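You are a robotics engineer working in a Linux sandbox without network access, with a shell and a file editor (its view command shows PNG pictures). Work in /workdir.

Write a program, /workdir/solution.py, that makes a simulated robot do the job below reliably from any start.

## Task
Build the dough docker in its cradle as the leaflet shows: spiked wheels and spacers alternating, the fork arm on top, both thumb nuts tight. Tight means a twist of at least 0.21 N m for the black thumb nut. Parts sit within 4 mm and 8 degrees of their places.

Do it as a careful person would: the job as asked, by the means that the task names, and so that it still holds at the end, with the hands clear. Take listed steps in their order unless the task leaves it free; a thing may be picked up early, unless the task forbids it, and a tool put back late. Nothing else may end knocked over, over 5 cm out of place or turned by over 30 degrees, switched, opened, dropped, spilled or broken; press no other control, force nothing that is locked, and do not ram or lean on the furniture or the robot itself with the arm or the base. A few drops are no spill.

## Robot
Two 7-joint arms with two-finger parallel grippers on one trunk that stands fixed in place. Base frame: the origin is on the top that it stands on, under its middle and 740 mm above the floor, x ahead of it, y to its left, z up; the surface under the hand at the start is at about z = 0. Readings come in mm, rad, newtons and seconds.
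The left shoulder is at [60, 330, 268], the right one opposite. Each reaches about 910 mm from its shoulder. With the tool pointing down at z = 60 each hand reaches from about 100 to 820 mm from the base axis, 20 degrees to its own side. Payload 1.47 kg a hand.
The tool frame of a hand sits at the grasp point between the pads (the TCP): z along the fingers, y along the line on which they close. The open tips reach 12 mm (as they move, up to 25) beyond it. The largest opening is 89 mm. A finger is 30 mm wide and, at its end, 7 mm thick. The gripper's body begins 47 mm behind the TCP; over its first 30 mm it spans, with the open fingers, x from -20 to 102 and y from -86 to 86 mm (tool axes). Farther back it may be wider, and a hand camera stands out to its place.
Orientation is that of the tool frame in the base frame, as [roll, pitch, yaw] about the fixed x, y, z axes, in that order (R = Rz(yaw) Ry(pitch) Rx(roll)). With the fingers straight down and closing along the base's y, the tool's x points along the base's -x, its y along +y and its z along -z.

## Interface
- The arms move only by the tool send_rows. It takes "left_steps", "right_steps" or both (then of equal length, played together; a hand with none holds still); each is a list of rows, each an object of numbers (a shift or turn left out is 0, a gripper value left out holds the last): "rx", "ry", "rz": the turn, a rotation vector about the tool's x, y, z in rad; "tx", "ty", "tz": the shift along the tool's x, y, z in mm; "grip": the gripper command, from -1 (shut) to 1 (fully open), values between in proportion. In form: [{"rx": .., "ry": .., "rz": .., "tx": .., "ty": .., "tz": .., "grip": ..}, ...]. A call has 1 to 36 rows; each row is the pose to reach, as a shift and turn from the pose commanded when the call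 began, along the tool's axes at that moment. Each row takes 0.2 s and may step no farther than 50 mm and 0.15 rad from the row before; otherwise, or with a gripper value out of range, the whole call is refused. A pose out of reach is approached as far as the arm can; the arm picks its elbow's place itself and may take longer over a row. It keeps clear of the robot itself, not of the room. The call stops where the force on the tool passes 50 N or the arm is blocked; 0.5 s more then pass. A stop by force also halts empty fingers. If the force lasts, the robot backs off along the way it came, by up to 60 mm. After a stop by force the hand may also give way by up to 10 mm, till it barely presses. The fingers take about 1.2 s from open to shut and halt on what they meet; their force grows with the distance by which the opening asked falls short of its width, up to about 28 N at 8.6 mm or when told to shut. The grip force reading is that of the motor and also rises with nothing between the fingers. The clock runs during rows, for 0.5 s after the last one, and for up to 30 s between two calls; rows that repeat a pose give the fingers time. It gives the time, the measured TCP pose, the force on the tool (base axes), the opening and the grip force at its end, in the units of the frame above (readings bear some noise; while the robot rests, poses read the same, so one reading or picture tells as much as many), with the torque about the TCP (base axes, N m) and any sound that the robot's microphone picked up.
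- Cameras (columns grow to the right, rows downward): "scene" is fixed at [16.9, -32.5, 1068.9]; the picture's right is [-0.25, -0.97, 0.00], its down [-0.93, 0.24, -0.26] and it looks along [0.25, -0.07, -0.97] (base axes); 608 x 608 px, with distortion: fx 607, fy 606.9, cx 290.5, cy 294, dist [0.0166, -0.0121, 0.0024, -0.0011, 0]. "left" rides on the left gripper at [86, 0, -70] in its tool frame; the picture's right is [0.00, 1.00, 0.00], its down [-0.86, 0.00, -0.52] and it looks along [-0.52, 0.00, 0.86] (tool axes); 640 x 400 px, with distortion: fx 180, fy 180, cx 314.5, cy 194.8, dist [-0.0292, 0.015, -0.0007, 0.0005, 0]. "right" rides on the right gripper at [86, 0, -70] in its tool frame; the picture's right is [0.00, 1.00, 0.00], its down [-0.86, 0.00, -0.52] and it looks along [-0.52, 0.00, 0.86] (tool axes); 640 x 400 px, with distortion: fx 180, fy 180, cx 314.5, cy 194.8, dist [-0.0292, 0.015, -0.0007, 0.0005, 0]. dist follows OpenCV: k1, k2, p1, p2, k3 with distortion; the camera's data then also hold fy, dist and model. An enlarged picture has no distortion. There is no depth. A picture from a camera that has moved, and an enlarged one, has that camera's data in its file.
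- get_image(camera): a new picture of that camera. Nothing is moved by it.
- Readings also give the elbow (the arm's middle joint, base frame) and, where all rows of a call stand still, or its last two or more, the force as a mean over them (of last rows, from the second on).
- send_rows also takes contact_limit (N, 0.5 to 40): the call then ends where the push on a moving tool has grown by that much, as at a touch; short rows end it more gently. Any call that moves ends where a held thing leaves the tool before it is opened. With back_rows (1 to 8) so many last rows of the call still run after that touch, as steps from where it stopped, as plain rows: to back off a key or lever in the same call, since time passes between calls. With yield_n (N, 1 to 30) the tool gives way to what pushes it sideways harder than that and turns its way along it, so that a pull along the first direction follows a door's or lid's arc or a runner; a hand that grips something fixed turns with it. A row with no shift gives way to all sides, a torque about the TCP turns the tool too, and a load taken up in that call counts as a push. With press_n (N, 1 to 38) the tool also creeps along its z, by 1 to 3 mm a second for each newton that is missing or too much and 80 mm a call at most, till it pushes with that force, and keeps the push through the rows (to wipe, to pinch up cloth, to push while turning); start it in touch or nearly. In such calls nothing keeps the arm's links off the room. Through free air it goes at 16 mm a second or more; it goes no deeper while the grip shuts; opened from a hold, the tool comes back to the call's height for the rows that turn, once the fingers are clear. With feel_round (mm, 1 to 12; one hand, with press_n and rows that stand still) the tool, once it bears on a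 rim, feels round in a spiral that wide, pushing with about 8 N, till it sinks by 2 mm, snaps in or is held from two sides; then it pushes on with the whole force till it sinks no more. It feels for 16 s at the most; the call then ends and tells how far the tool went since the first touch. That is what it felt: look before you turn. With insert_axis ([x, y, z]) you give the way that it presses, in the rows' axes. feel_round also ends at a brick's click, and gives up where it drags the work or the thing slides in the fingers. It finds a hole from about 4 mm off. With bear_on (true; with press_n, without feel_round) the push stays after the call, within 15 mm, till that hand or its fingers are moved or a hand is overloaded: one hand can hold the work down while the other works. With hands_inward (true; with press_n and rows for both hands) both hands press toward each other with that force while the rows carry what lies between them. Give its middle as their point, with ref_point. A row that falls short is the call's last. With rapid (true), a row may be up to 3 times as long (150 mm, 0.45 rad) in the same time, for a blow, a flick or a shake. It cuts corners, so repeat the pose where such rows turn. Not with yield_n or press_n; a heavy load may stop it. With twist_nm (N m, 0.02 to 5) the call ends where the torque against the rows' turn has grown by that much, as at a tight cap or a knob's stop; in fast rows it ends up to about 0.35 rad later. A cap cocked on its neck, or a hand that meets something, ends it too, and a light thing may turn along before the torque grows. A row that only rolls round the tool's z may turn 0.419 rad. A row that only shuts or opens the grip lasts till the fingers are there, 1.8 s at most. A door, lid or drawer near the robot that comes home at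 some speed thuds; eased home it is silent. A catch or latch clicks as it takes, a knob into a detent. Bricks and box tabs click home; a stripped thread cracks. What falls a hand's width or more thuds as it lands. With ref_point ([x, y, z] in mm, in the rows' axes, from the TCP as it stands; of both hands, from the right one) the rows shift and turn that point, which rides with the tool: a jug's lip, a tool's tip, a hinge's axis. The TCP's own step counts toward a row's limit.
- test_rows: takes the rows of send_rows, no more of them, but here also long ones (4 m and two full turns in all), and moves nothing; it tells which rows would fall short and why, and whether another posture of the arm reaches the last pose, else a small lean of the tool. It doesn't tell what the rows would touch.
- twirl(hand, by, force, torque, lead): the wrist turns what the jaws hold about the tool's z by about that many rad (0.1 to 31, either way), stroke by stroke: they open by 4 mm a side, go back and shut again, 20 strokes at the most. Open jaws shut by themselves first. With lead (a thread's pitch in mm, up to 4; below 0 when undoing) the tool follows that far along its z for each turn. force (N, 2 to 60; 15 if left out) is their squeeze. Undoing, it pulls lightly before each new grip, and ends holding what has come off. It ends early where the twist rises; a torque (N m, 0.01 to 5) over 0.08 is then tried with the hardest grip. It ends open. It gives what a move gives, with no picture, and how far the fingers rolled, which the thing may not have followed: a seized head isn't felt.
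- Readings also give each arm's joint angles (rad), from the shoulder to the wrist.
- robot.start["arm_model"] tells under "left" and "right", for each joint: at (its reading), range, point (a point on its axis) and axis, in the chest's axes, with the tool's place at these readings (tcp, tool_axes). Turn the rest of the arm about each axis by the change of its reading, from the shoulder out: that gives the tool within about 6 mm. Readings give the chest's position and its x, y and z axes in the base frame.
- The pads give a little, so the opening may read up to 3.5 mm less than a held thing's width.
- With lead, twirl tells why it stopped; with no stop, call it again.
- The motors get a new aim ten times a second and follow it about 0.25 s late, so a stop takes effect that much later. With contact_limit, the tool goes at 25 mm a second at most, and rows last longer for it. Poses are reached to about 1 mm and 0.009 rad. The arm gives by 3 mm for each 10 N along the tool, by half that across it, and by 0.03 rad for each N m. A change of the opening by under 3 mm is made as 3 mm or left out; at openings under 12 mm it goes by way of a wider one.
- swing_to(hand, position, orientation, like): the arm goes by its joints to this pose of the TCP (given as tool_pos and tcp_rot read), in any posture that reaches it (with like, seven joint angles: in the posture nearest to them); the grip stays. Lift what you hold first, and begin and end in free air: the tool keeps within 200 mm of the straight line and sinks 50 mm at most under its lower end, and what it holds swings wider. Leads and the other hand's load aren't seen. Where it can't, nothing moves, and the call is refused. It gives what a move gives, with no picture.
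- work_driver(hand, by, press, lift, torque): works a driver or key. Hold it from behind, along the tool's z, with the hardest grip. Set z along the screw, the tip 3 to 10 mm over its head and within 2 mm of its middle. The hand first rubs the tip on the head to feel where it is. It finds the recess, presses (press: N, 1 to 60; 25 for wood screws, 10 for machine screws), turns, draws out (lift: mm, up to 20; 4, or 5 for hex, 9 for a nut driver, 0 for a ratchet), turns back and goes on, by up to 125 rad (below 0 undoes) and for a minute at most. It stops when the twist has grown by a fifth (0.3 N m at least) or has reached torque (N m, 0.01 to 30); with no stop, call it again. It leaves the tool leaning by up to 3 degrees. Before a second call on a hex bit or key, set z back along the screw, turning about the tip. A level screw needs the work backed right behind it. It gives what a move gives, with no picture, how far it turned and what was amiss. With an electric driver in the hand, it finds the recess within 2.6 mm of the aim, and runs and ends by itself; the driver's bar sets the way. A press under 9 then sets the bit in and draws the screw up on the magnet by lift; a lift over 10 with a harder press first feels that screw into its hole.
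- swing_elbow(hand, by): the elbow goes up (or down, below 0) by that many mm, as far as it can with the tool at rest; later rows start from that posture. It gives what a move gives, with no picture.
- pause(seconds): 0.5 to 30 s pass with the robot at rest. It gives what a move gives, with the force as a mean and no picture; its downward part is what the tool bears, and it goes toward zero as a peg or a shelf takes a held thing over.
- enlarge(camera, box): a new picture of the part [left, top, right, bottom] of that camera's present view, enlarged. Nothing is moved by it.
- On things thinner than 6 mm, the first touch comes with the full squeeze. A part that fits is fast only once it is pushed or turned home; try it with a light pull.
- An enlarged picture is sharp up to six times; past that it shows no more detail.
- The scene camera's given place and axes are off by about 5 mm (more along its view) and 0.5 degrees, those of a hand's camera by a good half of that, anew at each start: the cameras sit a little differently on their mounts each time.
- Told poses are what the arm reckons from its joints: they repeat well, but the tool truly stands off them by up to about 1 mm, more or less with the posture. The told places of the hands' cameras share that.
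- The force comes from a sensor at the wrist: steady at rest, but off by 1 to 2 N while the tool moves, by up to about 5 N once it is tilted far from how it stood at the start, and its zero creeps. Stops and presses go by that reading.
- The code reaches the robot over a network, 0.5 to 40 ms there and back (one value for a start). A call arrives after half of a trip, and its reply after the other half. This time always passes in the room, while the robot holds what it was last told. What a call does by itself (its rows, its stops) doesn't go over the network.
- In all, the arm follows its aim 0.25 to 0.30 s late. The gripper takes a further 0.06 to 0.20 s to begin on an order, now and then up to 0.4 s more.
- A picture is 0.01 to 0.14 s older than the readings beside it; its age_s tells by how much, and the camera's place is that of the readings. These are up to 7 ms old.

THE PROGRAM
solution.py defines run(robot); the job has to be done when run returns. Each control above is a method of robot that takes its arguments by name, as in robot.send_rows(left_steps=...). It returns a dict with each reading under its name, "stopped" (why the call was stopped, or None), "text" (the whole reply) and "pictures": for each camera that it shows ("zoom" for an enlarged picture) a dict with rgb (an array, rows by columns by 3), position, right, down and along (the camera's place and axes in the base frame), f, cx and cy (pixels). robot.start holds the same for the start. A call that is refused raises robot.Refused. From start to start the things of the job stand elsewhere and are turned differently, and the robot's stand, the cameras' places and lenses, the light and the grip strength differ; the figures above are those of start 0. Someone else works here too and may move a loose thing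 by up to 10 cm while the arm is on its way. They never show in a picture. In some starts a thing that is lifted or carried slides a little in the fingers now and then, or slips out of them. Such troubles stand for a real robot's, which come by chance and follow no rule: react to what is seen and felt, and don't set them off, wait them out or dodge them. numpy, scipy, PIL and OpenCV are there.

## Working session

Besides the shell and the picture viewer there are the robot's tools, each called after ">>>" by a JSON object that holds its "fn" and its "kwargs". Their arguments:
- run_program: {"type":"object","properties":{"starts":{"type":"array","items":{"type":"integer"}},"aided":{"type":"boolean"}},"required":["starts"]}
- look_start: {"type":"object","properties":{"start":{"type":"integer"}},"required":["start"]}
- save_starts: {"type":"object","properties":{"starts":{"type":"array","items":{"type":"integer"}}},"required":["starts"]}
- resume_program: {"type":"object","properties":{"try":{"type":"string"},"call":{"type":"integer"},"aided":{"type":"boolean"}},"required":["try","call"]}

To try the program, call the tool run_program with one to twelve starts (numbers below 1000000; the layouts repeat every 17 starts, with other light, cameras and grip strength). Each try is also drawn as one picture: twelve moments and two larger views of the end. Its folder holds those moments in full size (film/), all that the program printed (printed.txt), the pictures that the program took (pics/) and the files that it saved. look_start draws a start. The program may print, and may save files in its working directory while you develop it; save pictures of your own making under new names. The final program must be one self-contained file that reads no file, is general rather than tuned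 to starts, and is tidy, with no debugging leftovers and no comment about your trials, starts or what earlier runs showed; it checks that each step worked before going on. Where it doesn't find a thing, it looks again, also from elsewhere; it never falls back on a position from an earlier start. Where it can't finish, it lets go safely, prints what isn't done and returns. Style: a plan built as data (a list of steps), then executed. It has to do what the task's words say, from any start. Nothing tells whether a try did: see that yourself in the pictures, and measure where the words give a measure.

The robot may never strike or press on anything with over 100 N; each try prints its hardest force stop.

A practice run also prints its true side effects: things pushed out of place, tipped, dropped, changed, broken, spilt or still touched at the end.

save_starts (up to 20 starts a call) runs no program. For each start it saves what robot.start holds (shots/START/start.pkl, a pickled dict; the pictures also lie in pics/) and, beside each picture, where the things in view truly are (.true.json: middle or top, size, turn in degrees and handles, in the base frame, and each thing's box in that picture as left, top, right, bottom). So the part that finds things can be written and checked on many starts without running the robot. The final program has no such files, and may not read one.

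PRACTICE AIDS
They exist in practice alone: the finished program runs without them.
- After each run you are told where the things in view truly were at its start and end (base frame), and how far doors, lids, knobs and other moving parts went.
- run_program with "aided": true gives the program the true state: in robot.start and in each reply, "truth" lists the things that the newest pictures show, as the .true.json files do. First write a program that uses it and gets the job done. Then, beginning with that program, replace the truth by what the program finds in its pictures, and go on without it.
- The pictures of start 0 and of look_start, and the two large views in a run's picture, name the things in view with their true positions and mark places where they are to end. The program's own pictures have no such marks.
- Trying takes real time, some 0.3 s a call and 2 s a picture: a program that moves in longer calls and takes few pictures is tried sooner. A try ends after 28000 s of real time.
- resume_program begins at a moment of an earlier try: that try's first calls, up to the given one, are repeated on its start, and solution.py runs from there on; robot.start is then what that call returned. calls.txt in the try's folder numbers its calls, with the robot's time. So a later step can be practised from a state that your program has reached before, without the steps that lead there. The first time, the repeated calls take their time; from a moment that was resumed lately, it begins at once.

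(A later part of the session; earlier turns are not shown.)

```bash
cd /workdir && cat src/f_arm.py src/g_pilot.py
```

```text
# ---------------------------------------------------------------- the arms

FULL_OPENING, EMPTY = 88.8, 2.5
FINGER_HALF_WIDTH = 15.0
ROOMY, TIGHT, SNUG, BARE = 5.0, 1.5, 0.4, 0.0       # room to spare round the fingers
KEEP_OUT = 72.0     # the radius of a link, with the distance that the robot keeps from it
ELBOW_BENDS = (0.55, 3.08)      # from nearly stretched to where the forearm nears the shoulder
SWIVELS = (0.25, -0.25, 0.5, -0.5, 0.8, -0.8)


def tip_reach(opening):
    """How far the finger tips stand beyond the TCP; they swing on links 55 mm long."""
    return math.sqrt(55.0 ** 2 - (opening / 2 - 8.9) ** 2) - 30.0


def hand_solids(opening, spare=0.0):
    """The gripper in the tool frame. `spare` widens the fingers, and the rest by three times as much."""
    tip, inner, wide = tip_reach(opening), opening / 2, 3 * spare
    solids = [box((-24 - wide, 24 + wide), (-52 - wide, 52 + wide), (-100, -47 + wide))]
    for side in (1, -1):
        for half_width, thickness, z in ((FINGER_HALF_WIDTH, 7, (-38, 0)), (10, 13, (-45, -15)),
                                         (16, 17, (-75, -38)), (10, 42 + spare, (-95, -48))):
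            solids.append(box((-half_width - spare, half_width + spare),
                              (side * inner, side * (inner + thickness + spare)), tip + np.array(z)))
    return solids


@functools.lru_cache(None)
def hand_cloud(opening, spare=TIGHT):
    """Points on the gripper, its camera and its flange, with some room to spare."""
    behind = [box((-45, 45), (-60, 60), (-200, -100)), box((-65, -25), (-26, 26), (-128, -70)),
              box((25, 80), (-15, 15), (-140, -85)), box((62, 103), (-28, 28), (-110, -61))]
    return np.vstack([solid.skin(6) for solid in hand_solids(opening, spare)]
                     + [Solid(solid.frame, solid.half + 2 * spare).skin(8) for solid in behind])


def wrap_wrist(joints):
    return np.r_[joints[:4], wrap(joints[4:])]


class Kinematics:
    """One arm's chain of joints, from the robot's own arm model."""

    def __init__(self, model, chest):
        self.rest = np.array(model["at"])
        self.limits = np.array(model["range"])
        self.limits[3] = ELBOW_BENDS
        self.points = np.array(model["point"]) + chest
        self.axes = unit(np.array(model["axis"]))
        self.tool = pose(np.array(model["tcp"]) + chest, turn_of(np.array(model["tool_axes"]).T))
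        self.shoulder = self.points[0]

    def forward(self, joints):
        """The tool's pose, and a point on each joint's axis with that axis."""
        chain, points, axes = np.eye(4), [], []
        for point, axis, angle in zip(self.points, self.axes, joints - self.rest):
            points.append(apply(chain, point))
            axes.append(chain[:3, :3] @ axis)
            link = pose(turn=axis * angle)
            link[:3, 3] = point - link[:3, :3] @ point
            chain = chain @ link
        return chain @ self.tool, np.array(points), np.array(axes)

    def steer(self, joints, target, free=1.0):
        """The posture for a tool pose that takes the least turning of the free joints, or None."""
        for _ in range(15):
            tool, points, axes = self.forward(joints)
            spin = cv2.Rodrigues(target[:3, :3] @ tool[:3, :3].T)[0].ravel()
            error = np.r_[(target[:3, 3] - tool[:3, 3]) / 300, spin]
            if np.abs(error).max() < 5e-4:
                return joints
            jacobian = np.vstack([np.cross(axes, tool[:3, 3] - points).T / 300, axes.T]) * free
            step = free * (jacobian.T @ np.linalg.solve(jacobian @ jacobian.T + 1e-5 * np.eye(6), error))
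            joints = joints + step * min(1.0, 0.5 / np.abs(step).max())
        return None

    def postures(self, target):
        """Postures for a tool pose: with the elbow up, then with it swung ever farther to either side."""
        reach = target[:3, 3] - 247 * target[:3, 2] - self.shoulder
        if np.linalg.norm(reach) > 730:
            return
        plain = np.array([math.atan2(reach[1], reach[0]) * np.sign(self.axes[0, 2]), 0, 0, 2.0, 0, 1.2, 0])
        tool, _, axes = self.forward(plain)
        plain[6] = yaw_of(inverse(tool) @ target) * np.sign(axes[6] @ tool[:3, 2])
        plain = self.steer(plain, target, free=np.arange(7) != 2)
        if plain is None:
            return
        yield wrap_wrist(plain)
        wrist = self.forward(plain)[1][5] - self.shoulder
        axis = unit(np.array([math.hypot(*wrist[:2]), 0, wrist[2]]))
        for swivel in SWIVELS:
            upper_arm = Rotation.from_rotvec(swivel * axis) * Rotation.from_rotvec((0, plain[1], 0))
            angles = upper_arm.as_euler("ZYZ")
            if abs(angles[2]) > math.pi / 2:
                angles = wrap(angles * (1, -1, 1) + (math.pi, 0, math.pi))
            joints = self.steer(np.r_[plain[0] + angles[0], angles[1:], plain[3:]], target, free=(0.2,) * 3 + (1,) * 4)
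            if joints is not None:
                yield wrap_wrist(joints)

    def leeway(self, joints):
        """How far a posture is from the joints' ends and from a straight wrist."""
        if joints is None:
            return -math.inf
        return min(*(joints - self.limits[:, 0]), *(self.limits[:, 1] - joints), abs(joints[5]) + 0.1)

    def trace(self, joints, start, end, slack):
        """The posture after a straight move, or None if the move would leave the arm no leeway."""
        slack = min(slack, self.leeway(joints) - 0.005)
        for target in between(start, end, 35):
            joints, before = self.steer(joints, target), joints
            if self.leeway(joints) < slack or np.abs(joints - before).max() > 0.45:
                return None
        return joints

    def spine(self, joints):
        """The shoulder, the elbow, the wrist and the flange."""
        tool, points, _ = self.forward(joints)
        return np.array([points[1], points[3], points[5], apply(tool, (0, 0, -200))])


class Arm:
    """One arm with its gripper and its camera."""

    def __init__(self, robot, readings, name):
        self.robot, self.readings, self.name = robot, readings, name
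        self.kinematics = Kinematics(robot.start["arm_model"][name], np.array(robot.start["chest position"]))
        self.lens = robot.start["pictures"][name]
        self.mount = inverse(self.tool) @ camera_frame(self.lens)
        self.mend = np.eye(4)       # the camera's true pose in its told frame
        self.aim = self.tool        # the pose last commanded
        self.load = None            # the thing held, posed in the tool frame
        self.way_out = UP           # the direction in which the hand came down
        self.parking = self.folded(0.7)

    def folded(self, bearing):
        """A drawn-in posture, turned outward by an angle."""
        outward = np.sign(self.kinematics.shoulder[1] * self.kinematics.axes[0, 2])
        return np.array([bearing * outward, -0.85, 0.0, 2.25, 0.0, 1.74, 0.0])

    def read(self, what):
        return np.array(self.readings[f"{self.name}_{what}"], float)

    @property
    def tool(self):
        return pose(self.read("tool_pos"), Rotation.from_euler("xyz", self.read("tcp_rot")).as_rotvec())

    @property
    def joints(self):
        return self.read("joint angles")

    @property
    def roll(self):
        """How far the last joint is turned from its middle, about the tool's z."""
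        tool, _, axes = self.kinematics.forward(self.joints)
        return self.joints[6] * np.sign(axes[6] @ tool[:3, 2])

    @property
    def opening(self):
        return float(np.clip(self.read("grip_width"), 0, FULL_OPENING))

    @property
    def cloud(self):
        """Points on the hand and on what it holds, in the tool frame."""
        return np.vstack([hand_cloud(round(self.opening)), *([self.load.hull] if self.load else [])])

    @property
    def parked(self):
        return np.abs(self.joints - self.parking).max() < 0.3

    def housing(self, joints):
        """The room that the robot keeps free round the shoulder's motor, which stands out to the inner side."""
        _, points, axes = self.kinematics.forward(joints)
        side = axes[1] * np.sign(axes[0, 2])
        upper_arm = axes[2] * np.sign(axes[2] @ (points[3] - points[1]))
        return [rod(points[1] - KEEP_OUT * side, points[1] + 146 * side, KEEP_OUT),
                rod(points[1] + 75 * side, points[1] + 75 * side + 150 * upper_arm, KEEP_OUT)]

    def solids(self, joints):
        """The room that the robot keeps free round the arm in a posture."""
        spine, tool = self.kinematics.spine(joints), self.kinematics.forward(joints)[0]
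        return [*(rod(start, end, KEEP_OUT) for start, end in zip(spine, spine[1:])), *self.housing(joints),
                box((-85, 128), (-108, 108), (-200, 45)).at(tool)]

    def call(self, control, aim=None, **arguments):
        """Works a control that moves the arm, takes in the readings, and tells why it stopped, if it did."""
        try:
            reply = getattr(self.robot, control)(**arguments)
        except self.robot.Refused as refusal:
            raise NoWay(f"the {self.name} arm refused: {refusal}") from refusal
        self.readings.update(reply)
        self.aim = self.tool
        if self.load and self.opening < max(self.load.width - 8, EMPTY):
            load, self.load = self.load, None
            if self.opening > EMPTY:
                self.load = Thing(load.shape, load.frame, self.opening)
            raise Trouble(f"the {load.shape.name} slipped {'in' if self.load else 'out of'} the fingers")
        if aim is not None and not reply["stopped"]:
            if (np.linalg.norm(twist_between(aim, self.aim), axis=1) > (5, 0.04)).any():
                raise Trouble(f"the {self.name} hand fell short of its aim")
            self.aim = aim
        return reply["stopped"]

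    def send(self, rows, aim, **options):
        return self.call("send_rows", aim, **{f"{self.name}_steps": rows}, **options)

    def can_reach(self, target):
        return self.kinematics.trace(self.joints, self.aim, target, 0.04) is not None

    def line(self, target, pace=25.0, **options):
        """Moves straight to a pose, by about `pace` mm a row; tells why it stopped early, if it did."""
        if not self.can_reach(target):
            raise NoWay(f"the {self.name} arm cannot follow a straight line there")
        count = min(len(between(self.aim, target, pace)), 36)
        twist = twist_between(self.aim, target).ravel()
        rows = [dict(zip(("tx", "ty", "tz", "rx", "ry", "rz"), (twist * (row + 1) / count).tolist()))
                for row in range(count)]
        if level_distance(np.abs(target[:3, 3]), np.abs(self.kinematics.shoulder)) < 270:
            verdict = self.robot.test_rows(**{f"{self.name}_steps": rows})["text"]
            if "short" in verdict:
                raise NoWay(verdict)
        start, way = self.aim, target[:3, 3] - self.aim[:3, 3]
        stopped = self.send(rows, target, **options)
        if stopped:
            share = (self.tool[:3, 3] - start[:3, 3]) @ way / max(way @ way, 1e-6)
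            self.aim = start @ pose(*twist.reshape(2, 3) * share)
        return stopped

    def glide(self, target):
        """Moves straight through what should be free air, ready to stop at a touch."""
        if self.line(target, 10.0, contact_limit=7.0):
            raise Trouble(f"the {self.name} hand met something on its way")

    def swing(self, joints, target=None):
        target = self.kinematics.forward(joints)[0] if target is None else target
        orientation = Rotation.from_matrix(target[:3, :3]).as_euler("xyz")
        stopped = self.call("swing_to", target, hand=self.name, position=target[:3, 3].tolist(),
                            orientation=orientation.tolist(), like=joints.tolist())
        if stopped:
            raise Trouble(f"the {self.name} arm was stopped: {stopped}")

    def open_to(self, opening):
        self.load = None
        if abs(opening - self.opening) > 2:
            self.send([{"grip": float(np.clip(2 * opening / FULL_OPENING - 1, -1, 1))}], self.aim)

    def wide_view(self, tool):
        """What the camera would take in with the tool at that pose."""
        view = View(self.lens, screens=[solid.at(tool) for solid in hand_solids(self.opening)])
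        view.frame = tool @ self.mount @ self.mend
        return view

    def look(self, points):
        """An enlarged picture that holds the given points."""
        wide = self.wide_view(self.tool)
        pixels = wide.project(points)
        low = np.clip(np.floor(pixels.min(0)), 0, wide.size - 16)
        high = np.clip(np.ceil(pixels.max(0)), low + 16, wide.size)
        reply = self.robot.enlarge(camera=self.name, box=[int(edge) for edge in (*low, *high)])
        return View(reply["pictures"]["zoom"], self.mend, wide.screens)


# ---------------------------------------------------------------- what stands where

class Bench:
    """The things found so far, and what stands fixed around them."""

    def __init__(self, start, arms):
        self.arms = arms
        self.board = None
        self.things = []
        self.built = []         # what is joined to the frame, posed in the frame's axes
        self.holders = []
        scene_camera = box((-35, 35), (-35, 35), (-60, 5)).at(camera_frame(start["pictures"]["scene"]))
        self.rig = [cylinder(60, (0, 1100)), scene_camera]
        for arm in arms:
            x, y, height = arm.kinematics.shoulder
            self.rig += [cylinder(84.5, (0, 105), pose((x, y, 0))), cylinder(KEEP_OUT, (0, height), pose((x, y, 0)))]

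    def all_of(self, shape):
        return [thing for thing in self.things if thing.shape is shape]

    def the(self, shape):
        if not self.all_of(shape):
            raise Trouble(f"the {shape.name} is not to be seen")
        return self.all_of(shape)[0]

    def missing(self, shape):
        held = [arm.load for arm in self.arms if arm.load]
        return shape.count - sum(thing.shape is shape for thing in self.things + self.built + held)

    def add(self, thing):
        self.things.append(thing)
        shape = thing.shape
        if thing.lies_flat and abs(shape.foot(thing.frame) - shape.floors[0]) < 3:
            self.holders += [solid.at(thing.frame) for solid in shape.holder]

    def solids(self, *spared):
        """The room taken by the robot's stand and by all things but the spared ones."""
        frames = [thing.frame for thing in (*self.things, *spared) if thing.shape is FRAME][:1]
        joined = [Thing(part.shape, frame @ part.frame) for frame in frames for part in self.built]
        return self.rig + [solid for thing in self.things + joined if thing not in spared for solid in thing.solids]

    def screens(self, *spared):
        """What may stand between a camera and a thing."""
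        return [LEAFLET.at(self.board)] + self.solids(*spared)

    def obstacles(self, *spared):
        return [solid.at(self.board) for solid in BOARD.solids + BOARD.holder] + self.holders + self.solids(*spared)


# ---------------------------------------------------------------- getting about

CRUISE = 228.0      # the hand travels above this, clear of the finished docker
JAW_PLAY = {ROOMY: 20.0, TIGHT: 12.0, SNUG: 5.0, BARE: 0.0}     # how much wider than a part the jaws open
ELBOW_ROOM = 65.0


@dataclass
class Route:
    """A way down to a goal: straight from the top, then plumb for the last `rise` mm."""
    joints: np.ndarray
    top: np.ndarray
    goal: np.ndarray
    way_out: np.ndarray
    rise: float
    load: Thing
    opening: float


class Pilot:
    """Moves the arms about without touching anything; one works while the other is parked."""

    def __init__(self, bench):
        self.bench, self.arms = bench, bench.arms

    def other(self, arm):
        return next(other for other in self.arms if other is not arm)

    def obstacles(self, arm, *spared):
        other = self.other(arm)
        return self.bench.obstacles(*spared) + other.solids(other.parking)

    @staticmethod
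    def elbow_room(arm, joints, obstacles):
        """How far the middle lines of the forearm and the wrist keep from the obstacles."""
        elbow, wrist, flange = arm.kinematics.spine(joints)[1:]
        points = np.vstack([np.linspace(elbow, wrist, 9), np.linspace(wrist, flange, 3)])
        return min(solid.distance(points).min() for solid in obstacles)

    def is_roomy(self, arm, joints, obstacles):
        hand = apply(arm.kinematics.forward(joints)[0], arm.cloud[::5])
        return self.elbow_room(arm, joints, obstacles) > ELBOW_ROOM and is_clear(hand, arm.housing(joints))

    def choose_parking(self):
        """Turns each arm's parking posture as far outward as the room allows."""
        obstacles = self.bench.obstacles()
        for arm, bearing in itertools.product(self.arms, np.arange(0.0, 0.75, 0.1)):
            joints = arm.folded(bearing)
            hand = apply(arm.kinematics.forward(joints)[0], hand_cloud(FULL_OPENING))
            if bearing == 0 or is_clear(hand, obstacles, 25) and self.elbow_room(arm, joints, obstacles) > 90:
                arm.parking = joints

    def postures(self, arm, tool, obstacles):
        for joints in arm.kinematics.postures(tool):
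            if arm.kinematics.leeway(joints) > 0.12 and self.is_roomy(arm, joints, obstacles):
                yield joints

    def descent(self, arm, stops, obstacles):
        """The posture at the first stop that leaves the most leeway on the way through the others, or None."""
        kinematics, best, best_leeway = arm.kinematics, None, 0.0
        for start in self.postures(arm, stops[0], obstacles):
            joints, leeway = start, kinematics.leeway(start)
            for here, there in zip(stops, stops[1:]):
                joints = None if joints is None else kinematics.trace(joints, here, there, 0.08)
                leeway = min(leeway, kinematics.leeway(joints))
            if leeway > best_leeway + 0.04 and self.is_roomy(arm, joints, obstacles):
                best, best_leeway = start, leeway
            if best_leeway > 0.35:
                break
        return best

    def route(self, arm, goal, load, spare, rise=25.0, spared=()):
        """A route on which the hand, open or shut on a load, gets to a pose and away again, or None."""
        obstacles = [solid for solid in self.obstacles(arm, *spared)
                     if solid.frame[2, 3] > CRUISE or solid.distance(goal[:3, 3]) < 300 or solid.half.max() > 150]
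        opening = load.width + JAW_PLAY[spare]
        hand = np.vstack([hand_cloud(width, spare) for width in (load.width, opening)])
        near = shifted(goal, rise * UP)
        if not all(is_clear(apply(tool, hand), obstacles) for tool in between(near, goal, 12)[::-1]):
            return None
        climb, cloud = max(CRUISE - apply(near, hand)[:, 2].min(), 30), np.vstack([hand, load.hull])
        for way_out in (UP, -goal[:3, 2])[:1 if goal[2, 2] < -0.99 else 2]:
            top = shifted(near, way_out * climb / way_out[2])
            joints = self.descent(arm, (top, near, goal), obstacles)
            if joints is not None and all(is_clear(apply(tool, cloud), obstacles) for tool in between(near, top, 20)):
                return Route(joints, top, goal, way_out, rise, load, opening)
        return None

    def swing_clear(self, arm, start, end):
        other = self.other(arm)
        obstacles = self.bench.obstacles() + other.solids(other.joints)
        hand, cloud = hand_cloud(round(arm.opening))[::5], arm.cloud[::3]
        least = min(ELBOW_ROOM, self.elbow_room(arm, start, obstacles)) - 3
        for joints in np.linspace(start, end, 3 + int(np.abs(end - start).max() / 0.12))[1:-1]:
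            tool = arm.kinematics.forward(joints)[0]
            if not (apply(tool, hand)[:, 2].min() > CRUISE - 30 and is_clear(apply(tool, cloud), obstacles, 4)
                    and self.elbow_room(arm, joints, obstacles) > least):
                return False
        return True

    def swing(self, arm, joints, target=None):
        """Swings an arm to a posture, directly or by way of higher ones."""
        def raised(posture):
            return posture - (0, 0.3, 0, 0, 0, -0.3, 0)

        ends = arm.joints, joints
        drawn_in = [np.r_[posture[0], arm.parking[1:6], posture[6]] for posture in ends]
        for stops in ([], [raised(np.mean(ends, axis=0))], [*map(raised, ends)], drawn_in, [arm.parking]):
            way = [arm.joints, *stops, joints]
            if all(self.swing_clear(arm, start, end) for start, end in zip(way, way[1:])):
                with contextlib.suppress(NoWay):
                    for stop in stops:
                        arm.swing(stop)
                    arm.swing(joints, target)
                    return
        raise NoWay(f"the {arm.name} arm has no clear way there")

    def climb(self, arm, ways, most, move):
        """Moves the hand toward cruising height by the first of the ways that the arm can follow."""
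        height = CRUISE - apply(arm.aim, hand_cloud(round(arm.opening)))[:, 2].min()
        if height < 8:
            return
        for way in ways:
            with contextlib.suppress(NoWay):
                if move(shifted(arm.aim, way * min(height, most) / way[2])):
                    raise Trouble(f"the {arm.name} hand is held back")
                return
        raise NoWay(f"the {arm.name} hand has no way up")

    def rise(self, arm):
        """Takes the hand up to cruising height: plumb at first, then the way it came down."""
        inward = unit((arm.kinematics.shoulder - arm.aim[:3, 3]) * (1, 1, 0))
        ways = [UP, *(UP + 0.4 * inward @ upright(0, k * math.pi / 2)[:3, :3] for k in (0, 2, 1, 3))]
        self.climb(arm, ways, 25.0, arm.glide)
        self.climb(arm, [arm.way_out, *ways], math.inf, arm.line)
        arm.way_out = UP

    def park(self, arm):
        if not arm.parked:
            self.rise(arm)
            self.swing(arm, arm.parking)

    def travel(self, arm, joints, target, way_out=UP):
        self.park(self.other(arm))
        self.rise(arm)
        self.swing(arm, joints, target)
        arm.way_out = way_out

    def go_and_see(self, points, screens, arms, eyes=(), heading=None, height=255.0):
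        """Takes a camera to where it sees the points well, from another side than the given eyes do.
        Returns its arm, or None if there is no such place."""
        middle = points.mean(0)
        points = points[::max(len(points) // 60, 1)]
        screens = [solid for solid in screens if solid.distance(middle) < 350]
        options = []
        for arm, bearing, (ahead, aside) in itertools.product(
                arms, np.arange(12) * math.pi / 6 + (heading or 0.0),
                ((110, 0), (40, 0), (170, 0), (90, 110), (90, -110), (230, 0))):
            tool = tool_pose(apply(upright(middle * (1, 1, 0), bearing), (86 - ahead, aside, height)), bearing)
            distance = level_distance(tool[:3, 3], arm.kinematics.shoulder)
            if not 165 < distance < 690 or tool[0, 3] < 100:
                continue
            view = arm.wide_view(tool).behind(screens)
            likeness = max((unit(eye - middle) @ unit(view.eye - middle) for eye in eyes), default=0.0)
            turn = abs(wrap(bearing - (heading_of(arm.tool) if heading is None else heading)))
            options.append((10 * (1 - view.shows(points).mean()) + 20 * max(likeness - 0.84, 0)
                            + np.linalg.norm(view.eye - middle) / 60 + distance / 400 + arm.parked
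                            + 3 * bool(arm.load) + turn * (0.15 if heading is None else 2), arm, tool))
        for _, arm, tool in sorted(options, key=lambda option: option[0]):
            obstacles = self.obstacles(arm)
            if is_clear(apply(tool, arm.cloud), obstacles, 15):
                for joints in self.postures(arm, tool, obstacles):
                    with contextlib.suppress(NoWay):
                        self.travel(arm, joints, tool)
                        return arm
        return None
```

```bash
cd /workdir && cat src/h_scout.py src/j_plan.py spy.py drop.py e10.py
```

```text
# ---------------------------------------------------------------- finding things

KINDS = (CRADLE, FRAME, WHEEL, SPACER, FORK, NUT)
TILE = grid(np.linspace(-150, 150, 5), np.linspace(-160, 160, 5), [0])


class Scout:
    """Finds the things with the hands' cameras and keeps the bench's knowledge of them fresh."""

    def __init__(self, robot, bench, pilot):
        self.robot, self.bench, self.pilot = robot, bench, pilot
        self.surveyed = False

    def look(self, arm, thing, points=None, margin=16.0):
        """A view of a thing from where the hand is, framing all of it or just some points."""
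        points = thing.hull if points is None else points
        around = points[::5, None] + margin * compass(np.arange(4) * math.pi / 2)
        return arm.look(around.reshape(-1, 3)).behind(self.bench.screens(thing))

    def views_of(self, thing):
        """Goes to see a thing from two sides, as far as that can be done."""
        views, arms = [], self.bench.arms
        for _ in range(2):
            arm = self.pilot.go_and_see(thing.hull, self.bench.screens(thing), arms, [view.eye for view in views])
            if arm:
                views.append(self.look(arm, thing))
                arms = [arm]
        return views

    def tiles(self, middles):
        """Goes to see the area round each point; returns the arm, its view and the area for each."""
        tiles = []
        for middle in middles:
            area = apply(upright((*middle[:2], BOARD_TOP), yaw_of(self.bench.board)), TILE)
            arm = self.pilot.go_and_see(area, self.bench.screens(), self.bench.arms, height=290.0)
            if arm:
                tiles.append((arm, arm.look(area), area))
        return tiles

    def sweep(self, rows=(-110, 90), columns=(-375, -125, 125, 375)):
        """Tiles over the whole board and the top around it."""
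        middles = [(x, y, 0) for index, y in enumerate(columns) for x in rows[::(-1) ** index]]
        return self.tiles(apply(self.bench.board, middles))

    def hints(self, shape, sightings, flat_only):
        """Poses at which a shape seems to lie among the spots seen, the likeliest first."""
        found = []
        for spot, view in sightings:
            if self.is_vacant(shape, spot):
                score, frame = recognise(shape, spot, [view], flat_only=flat_only)
                if score > (SURE if flat_only else HINT):
                    found.append(((score - HINT) * view.shows(apply(frame, shape.hull)).mean() ** 2, frame))
        say('hints', shape.name, flat_only, [(round(s, 2), f[:3, 3].round().tolist()) for s, f in sorted(found, key=lambda e: -e[0])][:14])
        return [frame for _, frame in sorted(found, key=lambda entry: -entry[0])]

    def sightings(self, shape, tiles):
        return [(spot, view.behind(self.bench.screens(Thing(shape, spot)))) for _, view, area in tiles
                for spot in spots(shape, view.behind(self.bench.screens()), area)]

    def is_vacant(self, shape, frame):
        return is_clear(apply(frame, [shape.hull.mean(0)]), self.bench.solids(), 2)

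    def examine(self, shape, guess):
        """Looks at a likely place from two sides; returns the support and the pose that the shape has there."""
        views = self.views_of(Thing(shape, guess))
        if not views:
            return 0.0, guess
        score, frame = recognise(shape, guess, views, radius=12)
        score *= min(np.mean([view.shows(apply(frame, shape.hull)) for view in views]) / 0.65, 1)
        say('EXAMINE', shape.name, round(score, 2), frame[:3, 3], 'yaw %.1f tilt %.1f' % (math.degrees(yaw_of(frame)), math.degrees(tilt_of(frame))))
        return score, frame

    def note(self, shape, score, frame):
        if score > SURE and self.is_vacant(shape, frame) and self.bench.missing(shape) > 0:
            self.bench.add(Thing(shape, frame))

    def find(self, shape, tiles):
        """Examines the places where the tiles seem to show a shape, until none of its kind is missing.
        A doubtful find counts only if no better one turns up."""
        tried, doubtful, sightings = [], [], self.sightings(shape, tiles)
        weights = ((1,), (5 * (shape.size > 100),))
        for flat_only in (True, False):
            for guess in self.hints(shape, sightings, flat_only):
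                is_new = all(np.linalg.norm(twist_between(other, guess) * weights) > 12 for other in tried)
                if is_new and self.is_vacant(shape, guess):
                    tried.append(guess)
                    score, frame = self.examine(shape, guess)
                    if score > CLEAR or score > SURE and tilt_of(frame) < 0.05 and abs(shape.gap(frame)) < 4:
                        self.note(shape, score, frame)
                    else:
                        doubtful.append((score, frame))
                if self.bench.missing(shape) <= 0:
                    return
        for score, frame in sorted(doubtful, key=lambda entry: -entry[0]):
            self.note(shape, score, frame)

    def search(self, *rounds):
        """Looks for whatever is missing: in the given rounds of tiles, then all over from two sets of viewpoints."""
        for take_tiles in (*rounds, lambda: self.sweep((-210, -10, 170), (-480, -240, 0, 240, 480)), self.sweep):
            wanted = [shape for shape in KINDS if self.bench.missing(shape) > 0]
            if wanted:
                tiles = take_tiles()
                for shape in wanted:
                    self.find(shape, tiles)

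    def search_near(self, place):
        self.search(lambda: self.tiles([place]), self.sweep)

    def calibrate(self, arm, guess):
        """Works out how the hand's camera truly sits, from six views of the cradle; returns the cradle's pose."""
        cradle, views, fits = Thing(CRADLE, guess), [], []
        for index in range(6):
            if self.pilot.go_and_see(cradle.hull, self.bench.rig, [arm], [view.eye for view in views[-1:]],
                                     heading=index * math.pi / 3, height=(255.0, 330.0)[index % 2]):
                views.append(self.look(arm, cradle))
        for turn in (0, math.pi):
            copies = [copy.copy(view) for view in views]
            level = upright((*guess[:2, 3], BOARD_TOP - CRADLE.foot(np.eye(4))), yaw_of(guess) + turn)
            frame, mend = fit(CRADLE, level, copies, LYING * (1, 1, 0, 1, 1, 1), 8.0, CAMERA_PLAY)
            fits.append((support(CRADLE, frame, copies), frame, mend))
        score, frame, mend = max(fits, key=lambda entry: entry[0])
        say('CALIBRATE', arm.name, [round(f[0], 2) for f in fits], frame[:3, 3], 'tilt %.2f' % math.degrees(tilt_of(frame)), mend[:3, 3], np.degrees(turn_of(mend)))
        if score < SURE + 0.1:
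            raise Trouble(f"the {arm.name} camera's views of the cradle do not agree")
        arm.mend = arm.mend @ mend
        return frame

    def level(self):
        """Corrects the cameras' heights, so that the things that lie flat rest on their floors."""
        gaps = [thing.shape.gap(upright(thing.position)) for thing in self.bench.things if tilt_of(thing.frame) < 0.05]
        gap = float(np.median(gaps + [0.0]))
        say('LEVEL', gap, np.array(gaps))
        for item in self.bench.things + self.bench.holders:
            item.frame = shifted(item.frame, -gap * UP)
        for arm in self.bench.arms:
            arm.mend = inverse(arm.mount) @ pose((0, 0, gap)) @ arm.mount @ arm.mend

    def find_board(self):
        """The board's pose. While too little of it shows, the hands turn their cameras another way."""
        views = []
        for turn, enough in ((0.0, 0.58), (1.2, 0.5), (1.2, 0.3)):
            for arm in self.bench.arms if turn else ():
                with contextlib.suppress(NoWay):
                    arm.glide(arm.aim @ upright(0, -math.copysign(turn, arm.roll)))
            views += [View(self.robot.get_image(camera=camera)["pictures"][camera])
                      for camera in ("scene", "left", "right")]
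            share, board = board_pose(views)
            say('BROWN', share, board[:3, 3])
            if share > enough:
                return board
        raise Trouble("the board is not to be seen")

    def survey(self):
        """Finds the board, tunes both cameras and finds all the things."""
        bench = self.bench
        bench.things, bench.holders = [], []
        for arm in bench.arms:
            arm.mend = np.eye(4)
        bench.board = self.find_board()
        self.pilot.choose_parking()
        tiles = self.sweep()
        guesses = self.hints(CRADLE, self.sightings(CRADLE, tiles), flat_only=False)
        if not guesses:
            raise Trouble("the cradle is not to be seen")
        for arm in sorted(bench.arms, key=lambda arm: arm.parked):
            guesses[0] = self.calibrate(arm, guesses[0])
        bench.add(Thing(CRADLE, guesses[0]))
        for arm, view, _ in tiles:
            view.frame = view.frame @ arm.mend
        bench.board = fit(BOARD, bench.board, [view.behind(bench.rig) for _, view, _ in tiles], BOARD_PLAY, 25)[0]
        say('BOARD', bench.board[:3, 3], math.degrees(yaw_of(bench.board)))
        self.search(lambda: tiles)
        self.level()
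        self.surveyed = True

    def follow(self, thing, views):
        """Refines a thing's pose from the views, and forgets the thing if it is not in the last that shows it well."""
        frame = best_match(thing.shape, [thing.frame], level_shifts(6), views, SETTLED)[1]
        witness = max(views[::-1], key=lambda view: min(view.outline(thing.shape, frame)[2].mean(), 0.25))
        say('follow', thing.shape.name, round(support(thing.shape, frame, [witness]), 2), frame[:3, 3], 'by', frame[:3, 3] - thing.position, np.degrees(twist_between(thing.frame, frame)[1]))
        if support(thing.shape, frame, [witness]) < HINT:
            self.bench.things.remove(thing)
            raise Trouble(f"the {thing.shape.name} is no longer where it was")
        thing.frame = frame


# ---------------------------------------------------------------- the job

def make_plan():
    """The leaflet's steps in their order."""
    plan = [Step("frame in the cradle", FRAME, CRADLE, SEAT, POCKET_DEPTH)]
    height = COLLAR_TOP
    for index in range(WHEEL.count + SPACER.count):
        shape = (WHEEL, SPACER)[index % 2]
        half = -shape.foot(np.eye(4))
        plan.append(Step(f"{shape.name} {index // 2 + 1} on the axle", shape, FRAME,
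                         AXLE @ pose((0, 0, height + half)), STUD_TOP))
        height += 2 * half
    plan.append(Step("fork arm on the studs", FORK, FRAME, (AXLE + POST) / 2 @ pose((0, 0, SHOULDER + 3)), STUD_TOP))
    for name, column in (("axle", AXLE), ("post", POST)):
        plan.append(Step(f"thumb nut tight on the {name}", NUT, FRAME, column @ pose((0, 0, SHOULDER + 14.4)),
                         STUD_TOP, thread=6.0))
    return plan


def run(robot):
    readings = dict(robot.start)
    bench = Bench(robot.start, [Arm(robot, readings, name) for name in ("right", "left")])
    pilot = Pilot(bench)
    fitter = Fitter(bench, pilot, Scout(robot, bench, pilot))
    plan = make_plan()
    while plan and fitter.accomplish(plan[0]):
        plan.pop(0)
    fitter.withdraw()
    print("Not done: " + "; ".join(step.words for step in plan) + "." if plan else "The dough docker is built.")

# ======== development recorder
import pickle as _pickle, time as _time, traceback as _tb, os as _os
np.set_printoptions(precision=2, suppress=True, linewidth=200)
_LOG = []
_OUT = []
_T = {}
def say(*a):
    _OUT.append(' '.join(str(x) for x in a))
class Spy:
    def __init__(s, robot):
        s._r = robot; s.start = robot.start; s.Refused = robot.Refused; s.n = 0; s.state = dict(robot.start)
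        if 'left' not in robot.start['pictures']:
            s.start = dict(robot.start); s.start['pictures'] = {c: robot.get_image(camera=c)['pictures'][c] for c in ('left', 'right', 'scene')}; s.n = 3
    def __getattr__(s, name):
        def call(**kw):
            t0 = _time.time()
            try: r = getattr(s._r, name)(**kw)
            except s.Refused as e:
                say('REFUSED', name, e); raise
            s.n += 1; _T[name] = _T.get(name, 0) + _time.time() - t0
            s.state.update(r)
            rec = {k: v for k, v in r.items() if k != 'pictures'}
            rec['pictures'] = {c: {k: v for k, v in p.items() if k != 'rgb'} for c, p in r.get('pictures', {}).items()}
            for c, p in r.get('pictures', {}).items(): rec['pictures'][c]['png'] = cv2.imencode('.png', p['rgb'])[1]
            _LOG.append(dict(n=s.n, call=name, args=kw, reply=rec, state={k: v for k, v in s.state.items() if k not in ('pictures', 'text', 'truth', 'arm_model')}))
            h = kw.get('hand') or ('left' if 'left_steps' in kw else 'right')
            if 't' in r:
                opts = {k: v for k, v in kw.items() if not k.endswith('steps') and k not in ('hand', 'like', 'position', 'orientation')}
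                extra = [l for l in r['text'].split('\n') if not l.startswith(('t:', 'left_', 'right_', 'chest', 'left joints allow', 'right joints allow'))]
                say('#%d %.0fs %s %s' % (s.n, r['t'], name[:5], h[0]), opts or '', r[h + '_tool_pos'], 'F', r[h + '_wrist_force'], 'M', r[h + '_moment'], 'w', r[h + '_grip_width'], r[h + '_grasp_force'], *extra)
            else: say('#%d %s' % (s.n, name), kw.get('camera', ''), r['text'][:200] if name == 'test_rows' else '')
            return r
        return call
_real_run = run
_print = print
def print(*a):
    say('>>', *a); _print(*a)
def run(robot):
    spy = Spy(robot); t0 = _time.time()
    try: _real_run(spy)
    except Exception:
        say(_tb.format_exc()); _print(_tb.format_exc()[-700:])
    finally:
        say('TIME', round(_time.time() - t0), {k: round(v) for k, v in _T.items()}, 'cpu', round(_time.process_time()), 'MB', __import__('resource').getrusage(0).ru_maxrss // 1000, _time.ctime(t0))
        start = dict(spy.start)
        _pickle.dump(dict(start=start, calls=_LOG), open('log.pkl', 'wb'))
        open('trace.txt', 'w').write('\n'.join(_OUT) + '\n')

# ======== dev fixture: lets go of the load in mid-carry
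_DROP = dict(left=0, rng=None)
_travel, _insert, _accomplish = Pilot.travel, Fitter.insert, Fitter.accomplish
def _dropping_travel(self, arm, joints, target, way_out=UP):
    if not (arm.load and _DROP.pop('now', 0)):
        return _travel(self, arm, joints, target, way_out)
    rng = _DROP['rng']; u = float(np.clip(rng.uniform(-0.15, 1.15), 0, 1)); self.park(self.other(arm))
    with contextlib.suppress(NoWay):
        if u > 0.02: self.swing(arm, arm.joints + u * (joints - arm.joints))
    way = arm.kinematics.forward(arm.joints + 0.02 * (joints - arm.joints))[0][:3, 3] - arm.tool[:3, 3]
    way = unit(way * (1, 1, 0) + 1e-6) if u < 1 else compass(heading_of(arm.tool) + math.pi)
    speed = rng.uniform(3, 28)
    if not arm.can_reach(shifted(arm.aim, way * speed * 4)): speed = 0
    step = (way * speed) @ arm.aim[:3, :3]; shape = arm.load.shape; arm.load = None
    say('DROP', shape.name, 'u %.2f speed %.0f' % (u, speed * 5), arm.tool[:3, 3])
    arm.send([dict(tx=step[0] * k, ty=step[1] * k, tz=step[2] * k, **({'grip': 1.0} if k > 1 else {})) for k in (1, 2, 3, 4)], None)
    arm.send([{'grip': -1.0}], None)
    raise Trouble(f"the {shape.name} slipped out of the fingers (dev)")
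def _dropping_insert(self, arm, step):
    if _DROP['left'] > 0:
        _DROP['left'] -= 1; _DROP['now'] = 1
    try: return _insert(self, arm, step)
    finally: _DROP.pop('now', 0)
def _dropping_accomplish(self, step):
    if _DROP['rng'] is None:
        _DROP['rng'] = np.random.default_rng(int(self.bench.arms[0].lens['rgb'].astype(np.int64).sum()) + SEED)
    _DROP['left'] = DROPS.get(step.shape.name, 0)
    return _accomplish(self, step)
Pilot.travel, Fitter.insert, Fitter.accomplish = _dropping_travel, _dropping_insert, _dropping_accomplish

# ======== dev fixture: lets go of the load in mid-carry
_DROP = dict(left=0, rng=None)
_travel, _insert, _accomplish = Pilot.travel, Fitter.insert, Fitter.accomplish
def _dropping_travel(self, arm, joints, target, way_out=UP):
    if not (arm.load and _DROP.pop('now', 0)):
        return _travel(self, arm, joints, target, way_out)
    rng = _DROP['rng']; u = float(np.clip(rng.uniform(-0.15, 1.15), 0, 1)); self.park(self.other(arm))
    with contextlib.suppress(NoWay):
        if u > 0.02: self.swing(arm, arm.joints + u * (joints - arm.joints))
    way = arm.kinematics.forward(arm.joints + 0.02 * (joints - arm.joints))[0][:3, 3] - arm.tool[:3, 3]
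    way = unit(way * (1, 1, 0) + 1e-6) if u < 1 else compass(heading_of(arm.tool) + math.pi)
    speed = rng.uniform(3, 28)
    if not arm.can_reach(shifted(arm.aim, way * speed * 4)): speed = 0
    step = (way * speed) @ arm.aim[:3, :3]; shape = arm.load.shape; arm.load = None
    say('DROP', shape.name, 'u %.2f speed %.0f' % (u, speed * 5), arm.tool[:3, 3])
    arm.send([dict(tx=step[0] * k, ty=step[1] * k, tz=step[2] * k, **({'grip': 1.0} if k > 1 else {})) for k in (1, 2, 3, 4)], None)
    arm.send([{'grip': -1.0}], None)
    raise Trouble(f"the {shape.name} slipped out of the fingers (dev)")
def _dropping_insert(self, arm, step):
    if _DROP['left'] > 0:
        _DROP['left'] -= 1; _DROP['now'] = 1
    try: return _insert(self, arm, step)
    finally: _DROP.pop('now', 0)
def _dropping_accomplish(self, step):
    if _DROP['rng'] is None:
        _DROP['rng'] = np.random.default_rng(int(self.bench.arms[0].lens['rgb'].astype(np.int64).sum()) + SEED)
    _DROP['left'] = DROPS.get(step.shape.name, 0)
    return _accomplish(self, step)
Pilot.travel, Fitter.insert, Fitter.accomplish = _dropping_travel, _dropping_insert, _dropping_accomplish
SEED = 0; DROPS = {'spiked wheel': 1, 'spacer': 1, 'fork arm': 1, 'thumb nut': 1}; ATTEMPTS = 6
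```

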